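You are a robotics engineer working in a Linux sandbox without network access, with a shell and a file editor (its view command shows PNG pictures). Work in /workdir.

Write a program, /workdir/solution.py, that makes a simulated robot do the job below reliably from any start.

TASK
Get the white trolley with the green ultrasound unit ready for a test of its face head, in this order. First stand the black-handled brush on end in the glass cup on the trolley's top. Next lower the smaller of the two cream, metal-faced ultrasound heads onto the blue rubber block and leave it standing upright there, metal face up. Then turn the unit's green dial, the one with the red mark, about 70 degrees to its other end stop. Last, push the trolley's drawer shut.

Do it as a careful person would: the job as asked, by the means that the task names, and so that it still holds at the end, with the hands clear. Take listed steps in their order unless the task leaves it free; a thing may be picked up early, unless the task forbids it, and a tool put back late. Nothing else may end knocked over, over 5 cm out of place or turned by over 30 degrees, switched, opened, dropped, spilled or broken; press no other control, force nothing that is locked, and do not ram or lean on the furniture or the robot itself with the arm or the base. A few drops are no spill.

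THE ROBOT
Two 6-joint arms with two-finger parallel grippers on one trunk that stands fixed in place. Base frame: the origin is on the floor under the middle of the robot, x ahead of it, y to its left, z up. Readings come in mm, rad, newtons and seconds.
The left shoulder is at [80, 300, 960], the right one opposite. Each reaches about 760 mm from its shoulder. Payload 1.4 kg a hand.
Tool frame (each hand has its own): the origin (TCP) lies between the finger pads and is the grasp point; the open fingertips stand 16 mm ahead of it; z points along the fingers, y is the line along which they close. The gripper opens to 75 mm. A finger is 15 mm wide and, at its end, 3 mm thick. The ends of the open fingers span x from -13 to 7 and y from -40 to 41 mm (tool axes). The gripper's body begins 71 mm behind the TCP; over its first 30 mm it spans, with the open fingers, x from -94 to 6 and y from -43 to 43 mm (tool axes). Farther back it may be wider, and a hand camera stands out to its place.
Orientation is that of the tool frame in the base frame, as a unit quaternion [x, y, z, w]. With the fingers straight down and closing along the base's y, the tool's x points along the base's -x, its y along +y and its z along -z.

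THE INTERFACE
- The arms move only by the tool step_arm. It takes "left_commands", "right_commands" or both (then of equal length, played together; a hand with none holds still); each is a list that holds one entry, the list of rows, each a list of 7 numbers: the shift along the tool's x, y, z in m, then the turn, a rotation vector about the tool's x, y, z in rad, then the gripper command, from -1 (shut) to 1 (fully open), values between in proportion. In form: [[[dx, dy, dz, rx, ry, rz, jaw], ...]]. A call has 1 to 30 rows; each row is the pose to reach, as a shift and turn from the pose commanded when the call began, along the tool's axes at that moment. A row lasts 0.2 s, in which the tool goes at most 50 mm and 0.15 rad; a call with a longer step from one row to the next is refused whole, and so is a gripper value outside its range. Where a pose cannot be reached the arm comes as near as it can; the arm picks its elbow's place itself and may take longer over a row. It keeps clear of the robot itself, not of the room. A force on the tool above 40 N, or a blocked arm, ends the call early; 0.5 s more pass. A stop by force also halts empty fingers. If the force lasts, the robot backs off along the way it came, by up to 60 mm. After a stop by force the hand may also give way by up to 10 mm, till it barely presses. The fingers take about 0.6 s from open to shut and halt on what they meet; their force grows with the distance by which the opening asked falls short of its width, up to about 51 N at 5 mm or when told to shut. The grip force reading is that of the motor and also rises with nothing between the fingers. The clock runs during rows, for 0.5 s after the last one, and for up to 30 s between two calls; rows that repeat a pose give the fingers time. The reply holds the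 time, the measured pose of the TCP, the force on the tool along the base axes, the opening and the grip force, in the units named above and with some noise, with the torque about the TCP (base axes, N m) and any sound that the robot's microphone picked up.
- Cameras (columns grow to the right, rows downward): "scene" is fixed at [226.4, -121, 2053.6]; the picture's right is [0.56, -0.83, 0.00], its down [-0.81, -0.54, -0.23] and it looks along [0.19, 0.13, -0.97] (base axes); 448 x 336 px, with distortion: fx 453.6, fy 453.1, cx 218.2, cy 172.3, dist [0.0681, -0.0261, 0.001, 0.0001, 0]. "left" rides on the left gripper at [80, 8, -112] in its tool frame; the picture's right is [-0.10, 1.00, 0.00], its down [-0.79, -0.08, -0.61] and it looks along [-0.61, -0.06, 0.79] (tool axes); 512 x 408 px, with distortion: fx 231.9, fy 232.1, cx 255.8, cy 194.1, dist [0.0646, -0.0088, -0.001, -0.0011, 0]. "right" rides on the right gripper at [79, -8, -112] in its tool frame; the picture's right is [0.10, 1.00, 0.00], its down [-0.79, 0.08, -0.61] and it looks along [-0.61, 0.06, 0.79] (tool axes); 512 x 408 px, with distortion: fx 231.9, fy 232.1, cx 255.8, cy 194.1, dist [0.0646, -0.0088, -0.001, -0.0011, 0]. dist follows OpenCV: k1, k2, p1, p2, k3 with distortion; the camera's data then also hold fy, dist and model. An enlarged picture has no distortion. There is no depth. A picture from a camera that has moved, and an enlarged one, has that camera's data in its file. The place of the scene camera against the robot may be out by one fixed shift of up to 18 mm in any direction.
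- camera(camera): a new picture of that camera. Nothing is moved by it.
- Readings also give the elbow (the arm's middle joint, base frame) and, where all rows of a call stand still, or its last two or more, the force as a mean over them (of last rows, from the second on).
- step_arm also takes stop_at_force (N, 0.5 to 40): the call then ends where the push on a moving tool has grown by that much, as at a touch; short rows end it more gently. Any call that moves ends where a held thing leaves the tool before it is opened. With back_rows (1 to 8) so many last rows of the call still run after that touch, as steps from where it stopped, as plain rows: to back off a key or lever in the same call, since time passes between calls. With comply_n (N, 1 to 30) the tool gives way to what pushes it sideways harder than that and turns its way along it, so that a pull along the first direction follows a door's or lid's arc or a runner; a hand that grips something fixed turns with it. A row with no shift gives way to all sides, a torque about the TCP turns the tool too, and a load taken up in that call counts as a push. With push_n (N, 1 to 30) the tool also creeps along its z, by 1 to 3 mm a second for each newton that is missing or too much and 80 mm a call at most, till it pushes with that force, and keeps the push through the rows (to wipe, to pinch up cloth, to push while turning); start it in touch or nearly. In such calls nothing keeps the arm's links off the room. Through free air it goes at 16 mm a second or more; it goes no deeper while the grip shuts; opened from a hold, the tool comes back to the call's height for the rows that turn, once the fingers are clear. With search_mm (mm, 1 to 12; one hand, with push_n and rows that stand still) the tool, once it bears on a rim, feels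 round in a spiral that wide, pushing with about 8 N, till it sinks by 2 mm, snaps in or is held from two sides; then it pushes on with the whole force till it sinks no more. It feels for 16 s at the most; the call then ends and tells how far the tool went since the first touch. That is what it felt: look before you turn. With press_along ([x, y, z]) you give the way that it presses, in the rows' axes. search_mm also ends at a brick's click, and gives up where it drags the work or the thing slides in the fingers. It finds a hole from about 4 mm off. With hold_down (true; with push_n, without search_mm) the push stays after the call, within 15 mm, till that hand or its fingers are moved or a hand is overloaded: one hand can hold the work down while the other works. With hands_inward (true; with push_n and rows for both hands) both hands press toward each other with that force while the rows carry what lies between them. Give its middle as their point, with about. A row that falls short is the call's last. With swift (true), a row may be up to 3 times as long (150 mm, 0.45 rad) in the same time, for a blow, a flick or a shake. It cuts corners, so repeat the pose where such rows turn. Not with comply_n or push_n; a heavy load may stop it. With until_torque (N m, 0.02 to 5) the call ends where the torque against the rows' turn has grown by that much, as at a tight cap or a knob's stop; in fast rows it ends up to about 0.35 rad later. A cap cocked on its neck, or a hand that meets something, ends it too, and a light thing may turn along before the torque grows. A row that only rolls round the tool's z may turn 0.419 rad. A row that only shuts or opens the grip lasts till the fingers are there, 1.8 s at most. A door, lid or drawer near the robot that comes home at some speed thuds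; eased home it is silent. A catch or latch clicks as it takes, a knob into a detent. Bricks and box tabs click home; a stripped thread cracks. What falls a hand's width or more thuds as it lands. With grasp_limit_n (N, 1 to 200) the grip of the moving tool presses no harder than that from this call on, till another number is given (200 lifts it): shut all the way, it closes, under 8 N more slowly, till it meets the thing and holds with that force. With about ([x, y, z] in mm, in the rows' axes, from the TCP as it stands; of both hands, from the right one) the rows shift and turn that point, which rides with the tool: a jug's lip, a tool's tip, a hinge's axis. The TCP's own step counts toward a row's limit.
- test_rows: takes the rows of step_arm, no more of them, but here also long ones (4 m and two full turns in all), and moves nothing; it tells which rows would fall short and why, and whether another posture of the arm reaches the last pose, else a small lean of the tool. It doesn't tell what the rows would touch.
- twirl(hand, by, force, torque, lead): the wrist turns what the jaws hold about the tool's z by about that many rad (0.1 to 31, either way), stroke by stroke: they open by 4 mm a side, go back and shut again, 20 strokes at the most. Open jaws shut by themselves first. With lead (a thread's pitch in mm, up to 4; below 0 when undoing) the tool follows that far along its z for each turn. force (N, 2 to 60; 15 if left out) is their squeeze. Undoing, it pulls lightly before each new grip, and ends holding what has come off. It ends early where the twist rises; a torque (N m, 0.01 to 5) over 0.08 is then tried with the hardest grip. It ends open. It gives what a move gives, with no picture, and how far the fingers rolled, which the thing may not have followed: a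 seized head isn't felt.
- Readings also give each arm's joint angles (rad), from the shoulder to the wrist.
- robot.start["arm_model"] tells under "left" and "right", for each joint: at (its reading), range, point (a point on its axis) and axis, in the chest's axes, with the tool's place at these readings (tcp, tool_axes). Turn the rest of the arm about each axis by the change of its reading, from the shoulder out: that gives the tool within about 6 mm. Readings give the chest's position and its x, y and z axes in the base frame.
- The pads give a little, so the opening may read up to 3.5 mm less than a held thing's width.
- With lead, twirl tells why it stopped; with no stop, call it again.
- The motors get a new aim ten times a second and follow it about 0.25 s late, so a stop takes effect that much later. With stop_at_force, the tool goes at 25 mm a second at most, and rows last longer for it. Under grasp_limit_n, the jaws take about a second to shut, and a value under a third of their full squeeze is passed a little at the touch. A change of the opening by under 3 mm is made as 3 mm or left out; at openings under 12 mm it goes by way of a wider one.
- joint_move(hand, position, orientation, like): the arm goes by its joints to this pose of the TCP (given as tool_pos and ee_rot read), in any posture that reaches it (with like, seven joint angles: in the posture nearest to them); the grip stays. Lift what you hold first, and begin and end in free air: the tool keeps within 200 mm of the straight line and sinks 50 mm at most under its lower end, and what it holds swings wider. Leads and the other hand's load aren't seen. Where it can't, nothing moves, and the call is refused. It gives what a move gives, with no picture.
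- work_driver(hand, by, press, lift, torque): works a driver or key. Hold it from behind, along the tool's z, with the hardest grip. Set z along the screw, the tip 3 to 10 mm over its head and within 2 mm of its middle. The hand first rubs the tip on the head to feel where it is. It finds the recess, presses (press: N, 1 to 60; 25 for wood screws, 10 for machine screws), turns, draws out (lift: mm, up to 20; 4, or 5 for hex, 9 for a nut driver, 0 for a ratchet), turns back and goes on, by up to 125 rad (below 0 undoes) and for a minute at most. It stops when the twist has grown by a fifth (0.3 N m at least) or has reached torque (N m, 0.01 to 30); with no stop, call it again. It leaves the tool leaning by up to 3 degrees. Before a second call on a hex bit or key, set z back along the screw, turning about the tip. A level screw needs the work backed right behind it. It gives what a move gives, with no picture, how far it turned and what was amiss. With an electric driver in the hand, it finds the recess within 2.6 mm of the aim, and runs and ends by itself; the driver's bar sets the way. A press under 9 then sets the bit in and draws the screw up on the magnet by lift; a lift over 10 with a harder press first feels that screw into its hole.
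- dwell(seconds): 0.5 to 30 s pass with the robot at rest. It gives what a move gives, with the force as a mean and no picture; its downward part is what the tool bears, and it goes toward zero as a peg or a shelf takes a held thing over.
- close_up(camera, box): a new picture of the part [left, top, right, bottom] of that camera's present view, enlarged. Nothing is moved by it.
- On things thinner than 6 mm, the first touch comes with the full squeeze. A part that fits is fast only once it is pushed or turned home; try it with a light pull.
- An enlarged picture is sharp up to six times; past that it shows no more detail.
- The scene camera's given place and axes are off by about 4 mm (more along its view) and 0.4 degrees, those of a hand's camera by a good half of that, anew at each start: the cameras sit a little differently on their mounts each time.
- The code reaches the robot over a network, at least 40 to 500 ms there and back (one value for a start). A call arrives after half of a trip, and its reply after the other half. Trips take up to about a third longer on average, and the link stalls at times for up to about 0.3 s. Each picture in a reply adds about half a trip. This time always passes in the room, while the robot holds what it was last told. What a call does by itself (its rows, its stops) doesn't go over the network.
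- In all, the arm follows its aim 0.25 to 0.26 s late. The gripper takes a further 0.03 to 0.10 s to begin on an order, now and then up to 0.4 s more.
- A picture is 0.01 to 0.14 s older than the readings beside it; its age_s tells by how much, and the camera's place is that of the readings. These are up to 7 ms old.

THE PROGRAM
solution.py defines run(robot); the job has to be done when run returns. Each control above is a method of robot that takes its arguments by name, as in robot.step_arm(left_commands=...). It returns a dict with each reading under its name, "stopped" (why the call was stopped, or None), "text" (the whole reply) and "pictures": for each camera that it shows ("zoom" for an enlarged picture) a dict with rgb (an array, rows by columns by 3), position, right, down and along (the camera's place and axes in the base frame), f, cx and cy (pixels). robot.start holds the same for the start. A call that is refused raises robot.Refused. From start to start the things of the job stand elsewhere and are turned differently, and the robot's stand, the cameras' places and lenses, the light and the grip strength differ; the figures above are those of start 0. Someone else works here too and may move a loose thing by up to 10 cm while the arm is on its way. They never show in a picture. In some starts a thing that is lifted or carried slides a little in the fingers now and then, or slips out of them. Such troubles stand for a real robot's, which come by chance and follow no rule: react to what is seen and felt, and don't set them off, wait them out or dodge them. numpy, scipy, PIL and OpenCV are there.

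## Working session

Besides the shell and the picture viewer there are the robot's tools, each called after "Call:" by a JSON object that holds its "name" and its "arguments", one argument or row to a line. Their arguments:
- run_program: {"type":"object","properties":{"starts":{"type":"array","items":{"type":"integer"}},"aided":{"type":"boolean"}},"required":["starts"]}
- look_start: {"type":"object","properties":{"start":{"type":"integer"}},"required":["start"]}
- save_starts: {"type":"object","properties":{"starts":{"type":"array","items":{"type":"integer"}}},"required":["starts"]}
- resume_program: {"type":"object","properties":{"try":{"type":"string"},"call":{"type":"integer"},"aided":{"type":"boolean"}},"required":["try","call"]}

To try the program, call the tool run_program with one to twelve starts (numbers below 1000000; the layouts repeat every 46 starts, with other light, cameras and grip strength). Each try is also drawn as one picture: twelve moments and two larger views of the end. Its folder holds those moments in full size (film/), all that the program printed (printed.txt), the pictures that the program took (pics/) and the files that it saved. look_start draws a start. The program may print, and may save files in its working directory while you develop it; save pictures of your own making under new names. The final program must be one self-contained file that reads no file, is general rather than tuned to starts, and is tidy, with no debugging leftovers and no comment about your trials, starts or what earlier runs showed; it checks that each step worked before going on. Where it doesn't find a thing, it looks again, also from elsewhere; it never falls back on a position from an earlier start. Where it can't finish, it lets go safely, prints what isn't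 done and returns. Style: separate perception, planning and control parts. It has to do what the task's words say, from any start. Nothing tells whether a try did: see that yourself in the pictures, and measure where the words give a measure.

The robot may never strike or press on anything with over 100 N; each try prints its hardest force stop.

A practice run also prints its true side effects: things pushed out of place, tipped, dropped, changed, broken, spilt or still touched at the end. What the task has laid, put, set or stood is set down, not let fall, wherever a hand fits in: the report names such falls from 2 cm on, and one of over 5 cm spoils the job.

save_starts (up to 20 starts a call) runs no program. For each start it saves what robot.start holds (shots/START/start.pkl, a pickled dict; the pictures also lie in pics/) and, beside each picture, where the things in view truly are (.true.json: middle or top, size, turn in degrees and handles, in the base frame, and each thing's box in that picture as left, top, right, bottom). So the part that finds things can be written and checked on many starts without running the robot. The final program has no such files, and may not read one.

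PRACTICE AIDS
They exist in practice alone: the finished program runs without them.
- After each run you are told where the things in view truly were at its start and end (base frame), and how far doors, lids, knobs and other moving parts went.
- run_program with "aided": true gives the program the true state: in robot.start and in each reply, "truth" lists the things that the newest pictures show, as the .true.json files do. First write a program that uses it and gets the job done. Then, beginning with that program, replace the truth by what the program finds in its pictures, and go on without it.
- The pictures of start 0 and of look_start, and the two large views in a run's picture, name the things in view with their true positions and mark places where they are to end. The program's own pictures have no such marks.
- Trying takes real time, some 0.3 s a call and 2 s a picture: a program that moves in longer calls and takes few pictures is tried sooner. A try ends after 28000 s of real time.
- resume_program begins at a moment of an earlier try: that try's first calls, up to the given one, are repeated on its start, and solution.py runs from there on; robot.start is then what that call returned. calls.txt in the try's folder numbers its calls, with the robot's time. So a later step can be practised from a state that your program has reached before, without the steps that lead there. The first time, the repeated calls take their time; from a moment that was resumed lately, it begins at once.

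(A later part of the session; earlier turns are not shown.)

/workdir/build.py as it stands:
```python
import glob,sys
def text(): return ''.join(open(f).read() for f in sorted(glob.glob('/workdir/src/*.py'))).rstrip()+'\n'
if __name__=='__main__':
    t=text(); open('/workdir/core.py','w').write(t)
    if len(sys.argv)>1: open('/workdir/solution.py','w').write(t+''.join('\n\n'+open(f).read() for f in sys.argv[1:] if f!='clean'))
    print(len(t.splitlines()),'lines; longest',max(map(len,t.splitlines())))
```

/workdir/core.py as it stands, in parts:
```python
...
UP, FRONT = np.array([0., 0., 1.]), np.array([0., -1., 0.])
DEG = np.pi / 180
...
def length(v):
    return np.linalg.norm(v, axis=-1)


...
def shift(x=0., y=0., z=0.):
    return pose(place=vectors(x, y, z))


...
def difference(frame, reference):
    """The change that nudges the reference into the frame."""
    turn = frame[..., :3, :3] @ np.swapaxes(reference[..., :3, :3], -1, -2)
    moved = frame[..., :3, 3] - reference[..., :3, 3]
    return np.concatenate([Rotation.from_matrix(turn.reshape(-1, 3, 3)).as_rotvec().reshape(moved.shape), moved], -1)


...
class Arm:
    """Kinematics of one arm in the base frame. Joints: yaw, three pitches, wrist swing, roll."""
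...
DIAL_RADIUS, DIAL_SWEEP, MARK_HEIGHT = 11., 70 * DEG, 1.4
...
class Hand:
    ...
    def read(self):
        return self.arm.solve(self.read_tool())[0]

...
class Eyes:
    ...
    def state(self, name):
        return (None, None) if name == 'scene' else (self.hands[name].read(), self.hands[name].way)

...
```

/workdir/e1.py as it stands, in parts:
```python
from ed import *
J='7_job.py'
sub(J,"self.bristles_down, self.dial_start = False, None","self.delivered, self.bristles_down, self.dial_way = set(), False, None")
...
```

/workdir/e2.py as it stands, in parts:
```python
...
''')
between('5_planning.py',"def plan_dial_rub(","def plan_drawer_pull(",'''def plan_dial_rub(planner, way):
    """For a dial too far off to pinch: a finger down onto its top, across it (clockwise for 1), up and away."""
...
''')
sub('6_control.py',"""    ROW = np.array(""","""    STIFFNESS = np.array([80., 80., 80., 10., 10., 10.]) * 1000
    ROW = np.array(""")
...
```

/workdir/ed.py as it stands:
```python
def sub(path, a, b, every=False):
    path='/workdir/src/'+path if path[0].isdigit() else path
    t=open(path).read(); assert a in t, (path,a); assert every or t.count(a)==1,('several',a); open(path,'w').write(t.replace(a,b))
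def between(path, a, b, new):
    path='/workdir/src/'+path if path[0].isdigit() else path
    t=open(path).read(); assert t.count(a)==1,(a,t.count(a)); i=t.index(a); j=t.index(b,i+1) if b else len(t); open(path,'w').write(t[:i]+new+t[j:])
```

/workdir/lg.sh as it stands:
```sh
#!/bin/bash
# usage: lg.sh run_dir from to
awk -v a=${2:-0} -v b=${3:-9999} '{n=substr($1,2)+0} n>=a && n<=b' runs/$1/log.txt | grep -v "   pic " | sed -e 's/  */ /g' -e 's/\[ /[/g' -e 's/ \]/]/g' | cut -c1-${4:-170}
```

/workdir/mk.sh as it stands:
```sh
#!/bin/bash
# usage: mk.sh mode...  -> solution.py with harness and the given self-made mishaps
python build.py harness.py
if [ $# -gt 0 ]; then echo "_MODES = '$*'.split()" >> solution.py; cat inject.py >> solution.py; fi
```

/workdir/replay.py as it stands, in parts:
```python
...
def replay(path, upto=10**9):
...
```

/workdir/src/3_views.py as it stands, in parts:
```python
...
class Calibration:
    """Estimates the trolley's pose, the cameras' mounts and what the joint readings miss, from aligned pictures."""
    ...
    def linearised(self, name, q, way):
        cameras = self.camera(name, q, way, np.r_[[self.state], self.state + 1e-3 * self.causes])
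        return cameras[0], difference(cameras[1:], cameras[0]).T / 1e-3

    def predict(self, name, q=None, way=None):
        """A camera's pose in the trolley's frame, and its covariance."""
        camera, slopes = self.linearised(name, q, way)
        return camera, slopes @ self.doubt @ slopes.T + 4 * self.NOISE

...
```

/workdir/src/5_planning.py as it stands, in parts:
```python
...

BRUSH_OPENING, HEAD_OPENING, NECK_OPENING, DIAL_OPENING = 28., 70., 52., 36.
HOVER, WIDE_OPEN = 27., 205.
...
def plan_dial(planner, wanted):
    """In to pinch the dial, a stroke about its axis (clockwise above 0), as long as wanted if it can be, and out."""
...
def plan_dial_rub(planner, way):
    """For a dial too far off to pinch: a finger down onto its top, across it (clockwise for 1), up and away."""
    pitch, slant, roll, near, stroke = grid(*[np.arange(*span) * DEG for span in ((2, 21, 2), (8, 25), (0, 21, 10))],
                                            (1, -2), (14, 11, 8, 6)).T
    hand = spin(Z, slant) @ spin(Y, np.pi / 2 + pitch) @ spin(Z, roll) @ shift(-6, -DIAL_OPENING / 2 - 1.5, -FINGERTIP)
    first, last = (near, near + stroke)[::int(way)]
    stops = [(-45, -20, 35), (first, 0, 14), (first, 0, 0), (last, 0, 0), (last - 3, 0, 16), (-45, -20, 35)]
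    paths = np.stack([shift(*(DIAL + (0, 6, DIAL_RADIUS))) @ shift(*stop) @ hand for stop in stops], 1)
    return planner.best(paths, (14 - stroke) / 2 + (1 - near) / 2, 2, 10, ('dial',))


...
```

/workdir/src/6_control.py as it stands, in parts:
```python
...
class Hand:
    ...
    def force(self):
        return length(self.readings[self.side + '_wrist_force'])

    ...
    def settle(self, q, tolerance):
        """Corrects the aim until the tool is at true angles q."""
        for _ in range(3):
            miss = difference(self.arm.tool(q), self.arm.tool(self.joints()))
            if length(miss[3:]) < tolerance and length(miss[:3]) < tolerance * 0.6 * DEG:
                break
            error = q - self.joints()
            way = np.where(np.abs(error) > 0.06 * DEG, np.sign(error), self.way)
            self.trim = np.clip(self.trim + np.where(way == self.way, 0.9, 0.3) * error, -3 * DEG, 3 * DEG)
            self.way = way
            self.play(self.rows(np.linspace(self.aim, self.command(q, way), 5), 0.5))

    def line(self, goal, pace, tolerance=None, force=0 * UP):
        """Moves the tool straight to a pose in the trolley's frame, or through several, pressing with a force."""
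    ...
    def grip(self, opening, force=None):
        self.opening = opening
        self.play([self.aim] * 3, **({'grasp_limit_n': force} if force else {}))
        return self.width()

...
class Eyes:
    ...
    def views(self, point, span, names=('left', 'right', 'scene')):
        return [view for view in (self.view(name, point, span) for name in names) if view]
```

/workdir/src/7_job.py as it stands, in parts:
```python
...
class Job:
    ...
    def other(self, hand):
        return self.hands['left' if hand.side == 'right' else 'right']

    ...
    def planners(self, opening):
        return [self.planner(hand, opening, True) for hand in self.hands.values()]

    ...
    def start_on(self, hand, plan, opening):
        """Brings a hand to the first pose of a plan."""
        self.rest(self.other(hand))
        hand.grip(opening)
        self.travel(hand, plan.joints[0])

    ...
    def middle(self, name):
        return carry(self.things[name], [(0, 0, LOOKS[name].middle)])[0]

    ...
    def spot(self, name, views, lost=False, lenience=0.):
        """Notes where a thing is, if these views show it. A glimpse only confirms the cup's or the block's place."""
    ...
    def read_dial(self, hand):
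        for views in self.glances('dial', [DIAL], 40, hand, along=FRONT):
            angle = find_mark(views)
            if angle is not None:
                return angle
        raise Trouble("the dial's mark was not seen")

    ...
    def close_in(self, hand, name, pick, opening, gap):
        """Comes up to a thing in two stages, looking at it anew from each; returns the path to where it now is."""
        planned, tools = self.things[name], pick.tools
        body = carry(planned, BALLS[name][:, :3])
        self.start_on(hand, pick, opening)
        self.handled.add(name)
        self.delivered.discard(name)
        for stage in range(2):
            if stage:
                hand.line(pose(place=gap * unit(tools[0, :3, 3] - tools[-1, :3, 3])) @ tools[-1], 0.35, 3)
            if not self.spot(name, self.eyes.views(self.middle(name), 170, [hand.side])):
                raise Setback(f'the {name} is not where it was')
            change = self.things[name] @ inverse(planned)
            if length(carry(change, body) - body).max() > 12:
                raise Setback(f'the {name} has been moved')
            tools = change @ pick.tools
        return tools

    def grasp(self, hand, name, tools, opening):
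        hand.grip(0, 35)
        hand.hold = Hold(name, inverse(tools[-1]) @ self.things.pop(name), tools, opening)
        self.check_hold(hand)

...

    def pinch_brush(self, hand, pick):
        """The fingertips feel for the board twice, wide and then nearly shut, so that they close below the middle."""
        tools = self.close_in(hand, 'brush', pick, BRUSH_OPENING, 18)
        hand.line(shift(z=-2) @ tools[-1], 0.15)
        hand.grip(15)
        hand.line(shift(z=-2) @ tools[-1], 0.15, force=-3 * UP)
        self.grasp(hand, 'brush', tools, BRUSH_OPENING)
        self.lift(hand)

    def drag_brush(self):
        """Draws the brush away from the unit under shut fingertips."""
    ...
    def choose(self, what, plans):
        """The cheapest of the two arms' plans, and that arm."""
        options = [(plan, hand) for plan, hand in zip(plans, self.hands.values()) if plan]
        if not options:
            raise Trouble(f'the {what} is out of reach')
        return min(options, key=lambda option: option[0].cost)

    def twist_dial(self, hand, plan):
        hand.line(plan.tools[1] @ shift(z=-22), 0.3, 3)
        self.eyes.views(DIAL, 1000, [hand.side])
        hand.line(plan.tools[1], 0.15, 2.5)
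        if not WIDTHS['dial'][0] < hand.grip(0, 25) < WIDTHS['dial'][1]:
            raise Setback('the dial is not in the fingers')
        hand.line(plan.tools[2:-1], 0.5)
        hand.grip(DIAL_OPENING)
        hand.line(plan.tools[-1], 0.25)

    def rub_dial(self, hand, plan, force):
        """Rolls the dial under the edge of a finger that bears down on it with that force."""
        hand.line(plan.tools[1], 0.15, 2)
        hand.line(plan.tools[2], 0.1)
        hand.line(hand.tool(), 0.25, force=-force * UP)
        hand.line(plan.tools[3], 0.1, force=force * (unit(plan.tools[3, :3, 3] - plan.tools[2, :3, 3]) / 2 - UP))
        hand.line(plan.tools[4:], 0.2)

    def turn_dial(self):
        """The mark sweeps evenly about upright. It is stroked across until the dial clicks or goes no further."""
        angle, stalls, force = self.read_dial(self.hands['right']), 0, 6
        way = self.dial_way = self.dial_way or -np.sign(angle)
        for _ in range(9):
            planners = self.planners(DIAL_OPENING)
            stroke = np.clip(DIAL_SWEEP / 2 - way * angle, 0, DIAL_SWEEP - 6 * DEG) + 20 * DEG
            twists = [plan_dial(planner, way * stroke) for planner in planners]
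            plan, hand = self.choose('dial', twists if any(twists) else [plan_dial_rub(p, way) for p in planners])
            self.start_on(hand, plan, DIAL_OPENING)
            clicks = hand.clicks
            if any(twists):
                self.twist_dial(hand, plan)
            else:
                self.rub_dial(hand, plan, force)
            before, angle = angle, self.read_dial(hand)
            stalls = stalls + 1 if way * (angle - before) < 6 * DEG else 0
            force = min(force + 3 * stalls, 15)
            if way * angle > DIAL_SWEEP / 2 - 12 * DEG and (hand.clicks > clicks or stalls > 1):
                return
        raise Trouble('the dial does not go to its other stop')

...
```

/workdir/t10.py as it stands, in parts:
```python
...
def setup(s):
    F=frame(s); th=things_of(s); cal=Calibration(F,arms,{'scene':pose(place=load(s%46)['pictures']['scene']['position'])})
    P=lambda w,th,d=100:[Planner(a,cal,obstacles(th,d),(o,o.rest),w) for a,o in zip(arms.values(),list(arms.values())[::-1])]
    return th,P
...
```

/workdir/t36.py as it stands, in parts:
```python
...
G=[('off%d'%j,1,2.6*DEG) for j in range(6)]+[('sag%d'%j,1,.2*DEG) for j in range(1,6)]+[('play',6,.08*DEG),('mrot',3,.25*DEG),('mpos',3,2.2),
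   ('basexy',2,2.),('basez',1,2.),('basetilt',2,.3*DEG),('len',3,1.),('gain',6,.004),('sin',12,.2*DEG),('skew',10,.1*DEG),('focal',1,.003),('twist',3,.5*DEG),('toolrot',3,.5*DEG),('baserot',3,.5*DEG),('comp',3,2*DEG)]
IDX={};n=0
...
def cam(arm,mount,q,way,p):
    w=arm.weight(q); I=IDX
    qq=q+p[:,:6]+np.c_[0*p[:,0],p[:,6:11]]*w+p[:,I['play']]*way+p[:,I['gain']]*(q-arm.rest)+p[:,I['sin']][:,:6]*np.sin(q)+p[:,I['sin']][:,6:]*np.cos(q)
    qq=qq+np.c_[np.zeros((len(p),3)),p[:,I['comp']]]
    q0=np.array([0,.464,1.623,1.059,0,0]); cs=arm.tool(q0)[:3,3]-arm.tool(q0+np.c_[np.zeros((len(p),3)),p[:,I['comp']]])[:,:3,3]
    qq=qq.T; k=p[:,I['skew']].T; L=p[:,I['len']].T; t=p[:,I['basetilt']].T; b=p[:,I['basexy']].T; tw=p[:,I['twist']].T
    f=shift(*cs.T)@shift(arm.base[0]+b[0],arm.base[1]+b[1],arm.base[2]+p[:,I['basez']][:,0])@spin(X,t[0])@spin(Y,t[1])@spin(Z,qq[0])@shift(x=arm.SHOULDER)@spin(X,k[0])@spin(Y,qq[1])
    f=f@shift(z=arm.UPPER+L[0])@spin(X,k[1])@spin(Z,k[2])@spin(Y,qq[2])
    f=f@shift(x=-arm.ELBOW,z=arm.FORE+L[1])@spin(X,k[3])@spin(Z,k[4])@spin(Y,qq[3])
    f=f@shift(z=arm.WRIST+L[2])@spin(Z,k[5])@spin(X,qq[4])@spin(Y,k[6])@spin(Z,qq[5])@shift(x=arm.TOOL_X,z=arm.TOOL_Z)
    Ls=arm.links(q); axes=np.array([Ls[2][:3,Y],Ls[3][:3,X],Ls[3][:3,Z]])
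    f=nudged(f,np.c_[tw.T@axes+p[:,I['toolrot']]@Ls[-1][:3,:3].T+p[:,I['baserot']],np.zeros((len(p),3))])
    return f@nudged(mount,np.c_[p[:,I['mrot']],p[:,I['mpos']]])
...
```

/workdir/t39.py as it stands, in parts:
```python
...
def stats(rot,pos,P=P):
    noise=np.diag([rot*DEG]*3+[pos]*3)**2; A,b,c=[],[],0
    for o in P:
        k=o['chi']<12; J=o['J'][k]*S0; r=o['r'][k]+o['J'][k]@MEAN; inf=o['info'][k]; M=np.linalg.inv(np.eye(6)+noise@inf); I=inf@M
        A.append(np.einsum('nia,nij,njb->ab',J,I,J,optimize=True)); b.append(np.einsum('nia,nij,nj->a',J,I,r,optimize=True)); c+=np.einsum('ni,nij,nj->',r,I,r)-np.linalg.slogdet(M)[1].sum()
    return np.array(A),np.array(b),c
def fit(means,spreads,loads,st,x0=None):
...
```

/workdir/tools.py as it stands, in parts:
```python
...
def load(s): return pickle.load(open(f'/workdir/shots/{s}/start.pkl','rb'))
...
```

```bash
cd /workdir && cat > t44.py <<'EOF'
import sys,core
from replay import *
np.set_printoptions(precision=1,suppress=True,linewidth=220); cv2.setNumThreads(1)
A=[]; _a=core.align
def al(*a): r=_a(*a); A.append((r,a[1],a[2])); return r
core.align=al
for k,name,v,eyes in replay('runs/'+sys.argv[1]):
    if A and name==sys.argv[2]:
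        h=eyes.hands[name]
        print(k,[('%d %.2f'%(r.count,r.share)) for r,_,_ in A],'moved',difference(v.picture.pose,A[0][1])*([1/DEG]*3+[1]*3),'left over',difference(v.picture.pose,eyes.calibration.predict(name,*eyes.state(name))[0])*([1/DEG]*3+[1]*3),'q',(h.read()/DEG).round(),'cam',v.eye.round())
    A.clear()
print(eyes.calibration.amounts[eyes.calibration.ARMS[sys.argv[2]]].reshape(6,6))
EOF
python t44.py 018_start47 right; python replay.py runs/018_start47 27 34 36 42 47 49
```

```text
17 ['246 0.93'] moved [-3.6  3.7 -1.7 -1.7 -0.6 -1.8] left over [-0.   0.   0.   0.3  0.1 -0. ] q [ -3.  21.  70.  77. -39. -53.] cam [ 128. -297. 1073.]
19 ['205 0.89'] moved [-0.9 -0.7  0.3  4.7 -0.6  0.4] left over [-0.  -0.1 -0.  -0.5 -0.2  0.1] q [50.  4. 80. 58.  0. 30.] cam [-212. -224. 1138.]
21 ['219 0.86'] moved [-0.1  0.1  0.  -0.4  2.9  0.8] left over [ 0.1 -0.  -0.  -0.6  0.4 -0.3] q [ -4.  23.  96.  31. -45. -27.] cam [ 121. -254.  949.]
27 ['201 0.95'] moved [ 0.1 -0.1 -0.1  0.3 -0.1  0.4] left over [-0.  -0.  -0.  -0.  -0.1  0.2] q [ 23. -24. 151.  15.  -6. -40.] cam [  -5. -371.  934.]
34 ['58 0.54', '90 0.85'] moved [-0.5  0.4  0.2 -7.  -3.9 -2.9] left over [-0.1  0.1  0.  -1.1 -0.3  0.3] q [  2.  59.  51.  48. -22.  59.] cam [ 90. -59. 961.]
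36 ['53 0.65', '56 0.70'] moved [-0.   0.   0.  -1.  -0.  -0.9] left over [ 0.  -0.  -0.  -0.5 -0.  -0.5] q [  3.  64.  52.  41. -22.  60.] cam [ 89. -50. 908.]
42 ['109 0.66', '143 0.90'] moved [ 0.2 -0.2 -0.4  5.1 -0.8  0.5] left over [ 0.3 -0.1 -0.2  2.6 -1.9  0.7] q [ -6.  36.  55.  74. -29.  90.] cam [ 111.  -97. 1168.]
47 ['47 0.44', '81 0.77'] moved [-0.3  0.2  0.2 -2.8 -1.3 -0.5] left over [-0.1  0.1  0.2 -1.2 -0.8 -0.1] q [  3.  63.  40.  48. -13.  61.] cam [105. -32. 950.]
49 ['18 0.23', '51 0.66'] moved [-0.3  0.1  0.1 -3.2 -1.5 -2.1] left over [-0.2  0.1  0.1 -2.1 -1.1 -1.6] q [  3.  71.  36.  45. -13.  62.] cam [111. -23. 897.]
63 ['13 0.43', '26 0.86'] moved [ 0.   0.   0.1 -1.3  0.4  0.6] left over [-0.  -0.1  0.  -0.2  0.8  0.3] q [ 59.  44.  87. -24.  17.   4.] cam [-242.   15.  857.]
[[ 0.5  1.2 -0.1  1.7  0.4  0.7]
 [ 0.   1.8  0.2  0.4 -0.6  0. ]
 [ 0.2 -0.2 -1.1 -0.6  0.8  0.1]
 [-0.   0.8 -2.8  0.3  0.6 -0.3]
 [ 1.1 -0.6  0.5  1.6 -2.   0.4]
 [-0.5 -0.4  0.3 -0.5  0.2  0.9]]
```

View /workdir/view.png

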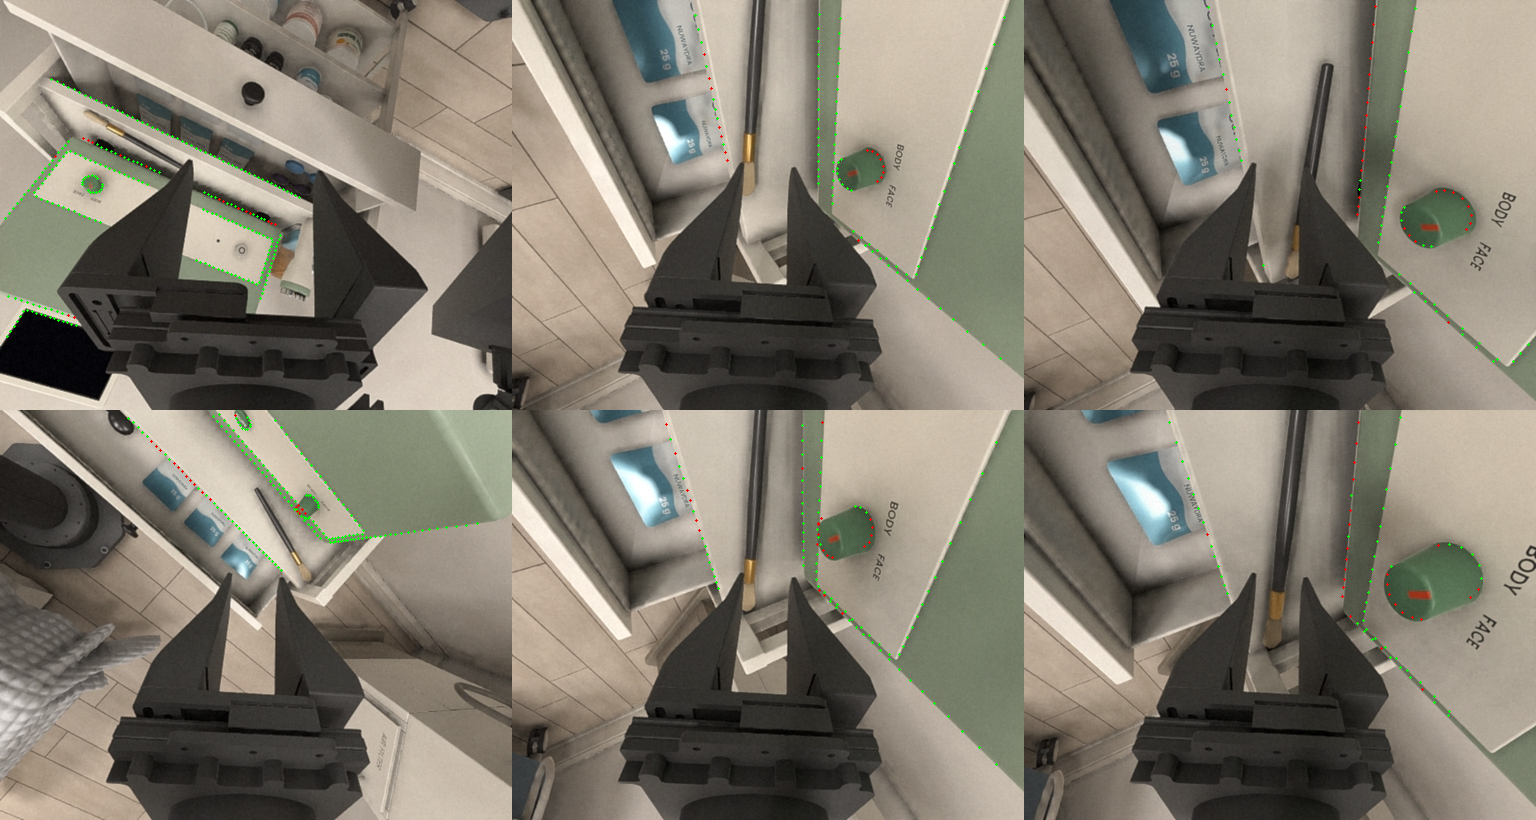

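```bash
cd /workdir && python - <<'EOF'
s=open('t36.py').read()
s=s.replace("('comp',3,2*DEG)]","('comp',3,2*DEG),('two',12,.1*DEG),('three',12,.1*DEG),('five',12,.05*DEG)]")
s=s.replace("    qq=qq+np.c_[np.zeros((len(p),3)),p[:,I['comp']]]\n","    qq=qq+np.c_[np.zeros((len(p),3)),p[:,I['comp']]]\n    for nm,k in(('two',2),('three',3),('five',5)): qq=qq+p[:,I[nm]][:,:6]*np.sin(k*q)+p[:,I[nm]][:,6:]*np.cos(k*q)\n")
open('t36.py','w').write(s)
EOF
export OMP_NUM_THREADS=2; python t36.py > /tmp/p.txt; cat > t45.py <<'EOF'
from t39 import *
x=pickle.load(open('x8.pkl','rb')); st=stats(.03,.45)
means,spreads,loads=([k[1] for k in x if k[0]==c] for c in 'msl')
spreads=[s for s in spreads if s not in('gain2','skew4','mrot2')]
best,x=fit(means,spreads,loads,st,x); print(best)
for nm in('sin','two','three','five'):
    row=nm
    for j in range(6):
        add=[n for n in(nm+str(j),nm+str(j+6)) if n not in spreads]; b,y=fit(means,spreads+add,loads,st,x)
        row+=' | j%d %.0f %s'%(j,best-b,np.round([abs(y[('s',n)])*(S0/U)[ix[n]] for n in add],2))
    print(row,flush=True)
EOF
python t45.py
```

```text
5563.314501772525
sin | j0 4 [0.05 0.07] | j1 30 [0.07 0.21] | j2 27 [0.09] | j3 1 [0.04 0.  ] | j4 6 [0.09 0.14] | j5 6 [0.05 0.  ]
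two | j0 12 [0.03 0.05] | j1 38 [0.06 0.09] | j2 28 [0.06 0.12] | j3 9 [0.07 0.03] | j4 17 [0.08 0.07] | j5 1 [0.03 0.  ]
three | j0 18 [0.03 0.04] | j1 35 [0.06 0.05] | j2 14 [0.06 0.03] | j3 6 [0.04 0.05] | j4 32 [0.1  0.04] | j5 -0 [0. 0.]
five | j0 30 [0.04 0.04] | j1 40 [0.03 0.07] | j2 5 [0.03 0.  ] | j3 30 [0.08 0.02] | j4 40 [0.08 0.04] | j5 5 [0.04 0.  ]
```

```bash
cd /workdir && python - <<'EOF'
from ed import *
between('3_views.py','        """Takes in one aligned picture;',"            self.doubt = np.linalg.inv(matrix)",'''        """Takes in one aligned picture. Those from unlike postures count less, those that disagree for little."""
        self.records = [r for r in self.records if r[0] != name or (q is not None and np.abs(r[1] - q).max() > 1e-3)]
        self.records.append((name, q, way, camera, information))
        newest = {record[0]: record[1] for record in self.records}
        for round_ in range(5):
            matrix, pull = np.eye(len(self.causes)), -self.amounts
            for name, q, way, camera, information in self.records:
                expected, slopes = self.linearised(name, q, way)
                unlike = 1 if q is None else min(length(q - newest[name]) / self.L, 1)
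                information = information @ np.linalg.inv(np.eye(6) + (self.A + self.B * unlike) * self.NOISE @ information)
                miss = difference(camera, expected)
                trust = 1 / (1 + miss @ information @ miss / self.T) if round_ > 1 else 1
                matrix += trust * slopes.T @ information @ slopes
                pull += trust * slopes.T @ information @ miss
''')
EOF
python build.py; cat > t46.py <<'EOF'
import pickle,glob,sys
from core import *
np.set_printoptions(precision=1,suppress=True,linewidth=220)
N0=np.diag([.12*DEG]*3+[.7]*3)**2; arms={s:Arm(s) for s in('left','right')}
Ds=[pickle.load(open(f,'rb')) for f in sorted(glob.glob('cal/*.pkl'))[::3]+['cal/023_start139.pkl']]
for par in eval(sys.argv[1]):
    Calibration.A,Calibration.B,Calibration.L,Calibration.T=par; near,far,left=[],[],[]
    for D in Ds:
        c=Calibration(D['F'],arms,D['mounts']); cnt=dict(left=0,right=0,scene=0); last={}
        for d in D['data'][:36]:
            s=d['name']; I=d['info']@np.linalg.inv(np.eye(6)+N0@d['info']); chi=lambda:(lambda m:m@I@m)(difference(d['cam'],c.predict(s,d['q'],d['way'])[0]))
            if s!='scene' and cnt[s]>2: (near if length(d['q']-last[s])<.6 else far).append(chi())
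            c.add(s,d['q'],d['way'],d['cam'],d['info']); cnt[s]+=1; last[s]=d['q']
            if s!='scene' and cnt[s]>3: left.append(chi())
    print(par,*[(len(v),np.percentile(v,[50,90,99]).round(1).tolist()) for v in(near,far,left)],flush=True)
EOF
export OMP_NUM_THREADS=1; (python t46.py "[(1,0,1,20),(.5,4,1,20),(.3,4,1,60)]" > /tmp/a.txt &); python t46.py "[(.5,10,1,40),(.3,10,1.5,60),(.3,2,.5,60)]"; sleep 5; cat /tmp/a.txt
```

```text
2084 lines; longest 124
(0.5, 10, 1, 40) (97, [1.4, 7.7, 21.7]) (165, [3.9, 18.3, 51.0]) (262, [0.3, 1.1, 3.5])
(0.3, 10, 1.5, 60) (97, [1.4, 8.2, 21.6]) (165, [3.8, 17.8, 51.2]) (262, [0.3, 1.1, 3.1])
(0.3, 2, 0.5, 60) (97, [1.3, 8.8, 23.3]) (165, [3.6, 14.3, 52.5]) (262, [0.4, 1.7, 5.5])
(1, 0, 1, 20) (97, [1.5, 9.9, 24.5]) (165, [3.6, 13.7, 52.8]) (262, [0.6, 2.6, 14.0])
(0.5, 4, 1, 20) (97, [1.3, 8.7, 21.1]) (165, [3.6, 16.0, 52.9]) (262, [0.4, 1.5, 6.0])
(0.3, 4, 1, 60) (97, [1.3, 8.5, 21.6]) (165, [3.7, 15.9, 53.1]) (262, [0.4, 1.5, 4.6])
```

```bash
cd /workdir && python - <<'EOF'
from ed import *
sub('3_views.py','''                unlike = 1 if q is None else min(length(q - newest[name]) / self.L, 1)
                information = information @ np.linalg.inv(np.eye(6) + (self.A + self.B * unlike) * self.NOISE @ information)
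''','''                noise = self.NOISE * (4 if q is None else 0.3 + 4 * min(length(q - newest[name]), 1))
                information = information @ np.linalg.inv(np.eye(6) + noise @ information)
''')
sub('3_views.py','self.T)','40)')
EOF
grep -n "REPLY" runs/023_start139/log.txt | cut -c1-150; ./lg.sh 023_start139 130 175 170 | grep -v "align\|plan_view\|travel" | grep -B6 -A3 "REPLY.*force" | head -50
```

```text
185:[98]    REPLY stopped in row 3 (right hand): the force on the tool passed its limit at 42 N (the readings are from after the stop); the commanded 
201:[109]    REPLY stopped in row 2 (right hand): the force on the tool passed its limit at 40 N (the readings are from after the stop); the commanded
217:[120]    REPLY stopped in row 2 (right hand): the force on the tool passed its limit at 41 N (the readings are from after the stop); the commanded
234:[131]    REPLY stopped in row 2 (right hand): the force on the tool passed its limit at 42 N (the readings are from after the stop); the commanded
253:[143]    REPLY None click []
279:[158]    REPLY None click []
[131] REPLY stopped in row 2 (right hand): the force on the tool passed its limit at 42 N (the readings are from after the stop); the commanded pose is now the measured o
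[131] PRINT Setback: the right arm was stopped: stopped in row 2 (right hand): the force on the tool passed its limit at 42 N (the readings are from after the stop); the 
[135] find_mark -0.61 
[135] plan_dial Plan(c10.9 clr7 p[134.1 -2.3 866.8] z[60. 76.6 -23.]) 
```

```bash
cd /workdir && ./lg.sh 023_start139 90 110 190 | grep -v "plan_view\|travel\|PRINT"; ./lg.sh 023_start139 136 170 190 | grep -v "plan_view\|travel"
```

```text
[90] align n178 f0.71 [-0. 0.4 0.3] [-2.9 0.1 0.8]
[92] find_mark -0.61 
[92] plan_dial Plan(c10.9 clr7 p[134.1 -2.3 866.8] z[60. 76.6 -23.]) 
[92] plan_dial Plan(c0.3 clr7 p[175.4 -8.9 861.] z[-9.7 98.5 -14.4]) 
[93] grip (36.0,) right at [196. -26.9 929.1] w36.3 F[-5.7 1.7 -0.2] 2.9s
[95] settle right at [166.6 14. 858.7] miss [0.9 0.3 2.1] [0.2 -0.3 -0.1] w36.3 F[-4.2 -1.2 2.] trim [0. 0. 0. 0. 0. 0.] 
[95] line right at [166.6 14. 858.7] miss [0.9 0.3 2.1] [0.2 -0.3 -0.1] w36.3 F[-4.2 -1.2 2.] 3.1s
[96] align n84 f0.51 [0. -0. -0.] [1.2 0.4 -0.1]
[98] REPLY stopped in row 3 (right hand): the force on the tool passed its limit at 42 N (the readings are from after the stop); the commanded pose is now the measured one None []
[100] align n77 f0.48 [-0. 0. -0.] [0.5 -0.1 -0.4]
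[102] find_mark -0.60 
[102] plan_dial Plan(c10.9 clr7 p[134.1 -2.3 866.8] z[60. 76.6 -23.]) 
[102] plan_dial Plan(c0.3 clr7 p[175.4 -8.9 861.] z[-9.7 98.5 -14.4]) 
[103] grip (36.0,) right at [168.1 22.1 860.4] w36.6 F[-1.8 -1.3 0.8] 4.1s
[106] settle right at [165.9 13.8 859.5] miss [0.2 0.1 2.9] [0.2 -0.3 0.1] w36.3 F[-4.5 -1.1 1.8] trim [0. 0. 0. 0. 0. 0.] 
[106] line right at [165.9 13.8 859.5] miss [0.2 0.1 2.9] [0.2 -0.3 0.1] w36.3 F[-4.5 -1.1 1.8] 3.1s
[107] align n86 f0.52 [0. 0. -0.] [0.1 -0.1 0.2]
[109] REPLY stopped in row 2 (right hand): the force on the tool passed its limit at 40 N (the readings are from after the stop); the commanded pose is now the measured one None []
[136] grip (36.0,) right at [166.7 22.8 860.4] w36.6 F[-1.2 -1.2 0.8] 3.5s
[139] settle right at [166.3 14.4 859.1] miss [0.6 0.7 2.5] [-0.1 -0.1 0.] w36.3 F[-3.6 -0.5 2.2] trim [0. 0. 0. 0. 0. 0.] 
[139] line right at [166.3 14.4 859.1] miss [0.6 0.7 2.5] [-0.1 -0.1 0.] w36.3 F[-3.6 -0.5 2.2] 3.1s
[140] align n79 f0.48 [0. 0. 0.] [0. -0.1 0.]
[141] settle right at [168.3 35.5 855.6] miss [-0.3 0.1 1.4] [0.2 -0. 0.3] w36.6 F[-4.6 -1.4 1.7] trim [0. 0. 0. 0. 0. 0.] 
[141] line right at [168.3 35.5 855.6] miss [-0.3 0.1 1.4] [0.2 -0. 0.3] w36.6 F[-4.6 -1.4 1.7] 4.8s
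[142] grip (0, 25) right at [166.3 35.8 851.2] w24.4 F[-2.6 -0.5 1.9] 4.4s
[143] REPLY None click []
[143] TRUE ultrasound unit head dial 70.0
[143] line right at [171.8 35.2 853.7] miss [0.8 -0.2 -0.7] [0.4 -2.6 0.5] w24.4 F[-5.4 0.5 0.2] 12.9s
[144] grip (36.0,) right at [171.1 35.5 855.] w36.3 F[-3.1 0.3 0.8] 2.5s
[145] line right at [173.7 -10.2 855.4] miss [-1.7 -1.3 -5.6] [-0.5 0.3 -0.1] w36.3 F[5. 0.8 -1.8] 2.8s
[147] align n53 f0.38 [0.1 0. 0.1] [-0.7 0.2 0.4]
[147] align n95 f0.69 [0.6 0.3 0.4] [0.5 1.7 4.1]
[149] find_mark 0.61 
[151] find_drawer Match(v[100.41] z708 s[99 99] f[47 97] e77) 
[154] align n87 f0.89 [0.1 -0.2 -0.1] [1.1 0.1 -0.1]
[155] find_drawer Match(v[102.59] z708 s[99 99] f[87 99] e704) 
[155] plan_drawer Plan(c2.5 clr15 p[-51.9 -33.4 713.] z[43.3 75. -50.]) 
[155] plan_drawer Plan(c0.5 clr25 p[49. -36.3 709.1] z[-25. 93.3 -25.9]) 
[156] grip (0,) right at [-45.6 -141. 840.5] w0.0 F[2.6 1.3 -1.] 3.3s
[158] REPLY None click []
[158] TRUE white trolley drawer -0.0
[158] line right at [49. -41.2 711.5] miss [-0. -10.9 2.4] [0.1 1.6 1.3] w0.0 F[-9. -8. 7.5] 7.4s
[159] line right at [46.6 -93. 706.2] miss [-2.4 -1.8 -3.] [-0.4 0.3 0.1] w0.0 F[2.1 0.3 -2.9] 3.5s
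[162] align n64 f0.51 [-0.1 -0.1 -0.3] [1.2 -0.1 -0.4]
[164] find_drawer Match(v[19.47] z708 s[99 99] f[71 94] e373) 
[164] PRINT Setback: the drawer is not shut
[165] grip (28.0,) right at [96.7 -409.3 1040.2] w28.1 F[-0.2 0.2 -1.6] 2.1s
[168] align n47 f0.49 [0.1 -0.1 -0.1] [0.5 0.2 0.]
[170] find_drawer Match(v[18.61] z708 s[99 99] f[70 93] e336) 
[170] plan_drawer Plan(c1.0 clr26 p[-52.7 -34.8 709.1] z[48.3 83.7 -25.9]) 
[170] plan_drawer Plan(c0.5 clr25 p[49. -36.3 709.1] z[-25. 93.3 -25.9]) 
```

```bash
cd /workdir && python - <<'EOF'
from ed import *
sub('6_control.py','''        """Corrects the aim until the tool is at true angles q."""''','''        """Corrects the aim until the tool is at true angles q or bears on something."""''')
sub('6_control.py',"length(miss[:3]) < tolerance * 0.6 * DEG:","length(miss[:3]) < tolerance * 0.6 * DEG or self.force() > 18:")
between('7_job.py','    def pinch_brush(self','        self.grasp(hand, \'brush\'','''    def pinch_brush(self, hand, pick):
        """The fingertips feel for the board twice, wide and then nearly shut, so that they close below the middle.

        A leaning hand aims a little beyond the brush, so that its higher finger comes down behind it."""
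        tools = self.close_in(hand, 'brush', pick, BRUSH_OPENING, 18)
        low = shift(*6 * tools[-1, Z, Y] * tools[-1, :2, Y], -2) @ tools[-1]
        hand.line(low, 0.15)
        hand.grip(15)
        hand.line(low, 0.15, force=-3 * UP)
''')
sub('7_job.py','''            if not self.spot(name, self.eyes.views(self.middle(name), 170, [hand.side])):
''','''            cameras = [hand.side], [self.other(hand).side, 'scene']
            if not any(self.spot(name, self.eyes.views(self.middle(name), 170, names)) for names in cameras):
''')
sub('5_planning.py',"28., 70., 52., 36.","28., 70., 52., 44.")
EOF
python build.py; cat > t47.py <<'EOF'
from t10 import *
for s in (15,16,19,24,1,0):
    th,P=setup(s); th.pop('head'); th.pop('brush')
    for o in (36,44):
        core.DIAL_OPENING=o; f=lambda p:p and '%.1f/%.0f'%(p.cost,p.clearance)
        print(s,o,[f(plan_dial(p,84*DEG)) for p in P(o,th)],[f(plan_dial_rub(p,1)) for p in P(o,th)])
EOF
python t47.py
```

```text
2088 lines; longest 120
15 36 ['8.0/7', None] ['0.0/11', None]
15 44 ['8.0/7', None] ['0.0/11', None]
16 36 ['8.0/7', None] ['0.0/11', None]
16 44 ['8.0/7', None] ['0.0/11', None]
19 36 [None, None] ['3.1/5', None]
19 44 [None, None] ['3.7/3', None]
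24 36 [None, None] ['3.1/5', None]
24 44 [None, None] ['3.7/3', None]
1 36 ['10.9/7', '0.2/6'] ['0.0/11', '0.0/11']
1 44 ['10.9/7', '0.2/6'] ['0.0/10', '0.0/11']
0 36 ['10.9/7', '0.2/6'] ['0.0/11', '0.0/11']
0 44 ['10.9/7', '0.2/6'] ['0.0/10', '0.0/11']
```

```bash
cd /workdir && python - <<'EOF'
from ed import *
sub('5_planning.py',"BRUSH_OPENING, HEAD_OPENING, NECK_OPENING, DIAL_OPENING = 28., 70., 52., 44.","BRUSH_OPENING, HEAD_OPENING, NECK_OPENING, DIAL_OPENING, RUB_OPENING = 28., 70., 52., 44., 36.")
sub('5_planning.py',"-DIAL_OPENING / 2 - 1.5","-RUB_OPENING / 2 - 1.5")
between('7_job.py',"            planners = self.planners(DIAL_OPENING)\n","            before, angle = angle, self.read_dial(hand)",'''            stroke = np.clip(DIAL_SWEEP / 2 - way * angle, 0, DIAL_SWEEP - 6 * DEG) + 20 * DEG
            twists = [plan_dial(planner, way * stroke) for planner in self.planners(DIAL_OPENING)]
            plans = twists if any(twists) else [plan_dial_rub(planner, way) for planner in self.planners(RUB_OPENING)]
            plan, hand = self.choose('dial', plans)
            clicks = hand.clicks
            if any(twists):
                self.twist_dial(hand, plan)
            else:
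                self.rub_dial(hand, plan, force)
''')
sub('7_job.py',"    def twist_dial(self, hand, plan):\n","    def twist_dial(self, hand, plan):\n        self.start_on(hand, plan, DIAL_OPENING)\n")
sub('7_job.py','''bears down on it with that force."""\n''','''bears down on it with that force."""\n        self.start_on(hand, plan, RUB_OPENING)\n''')
EOF
./mk.sh; python -c "import solution"
```

```text
2089 lines; longest 120
```

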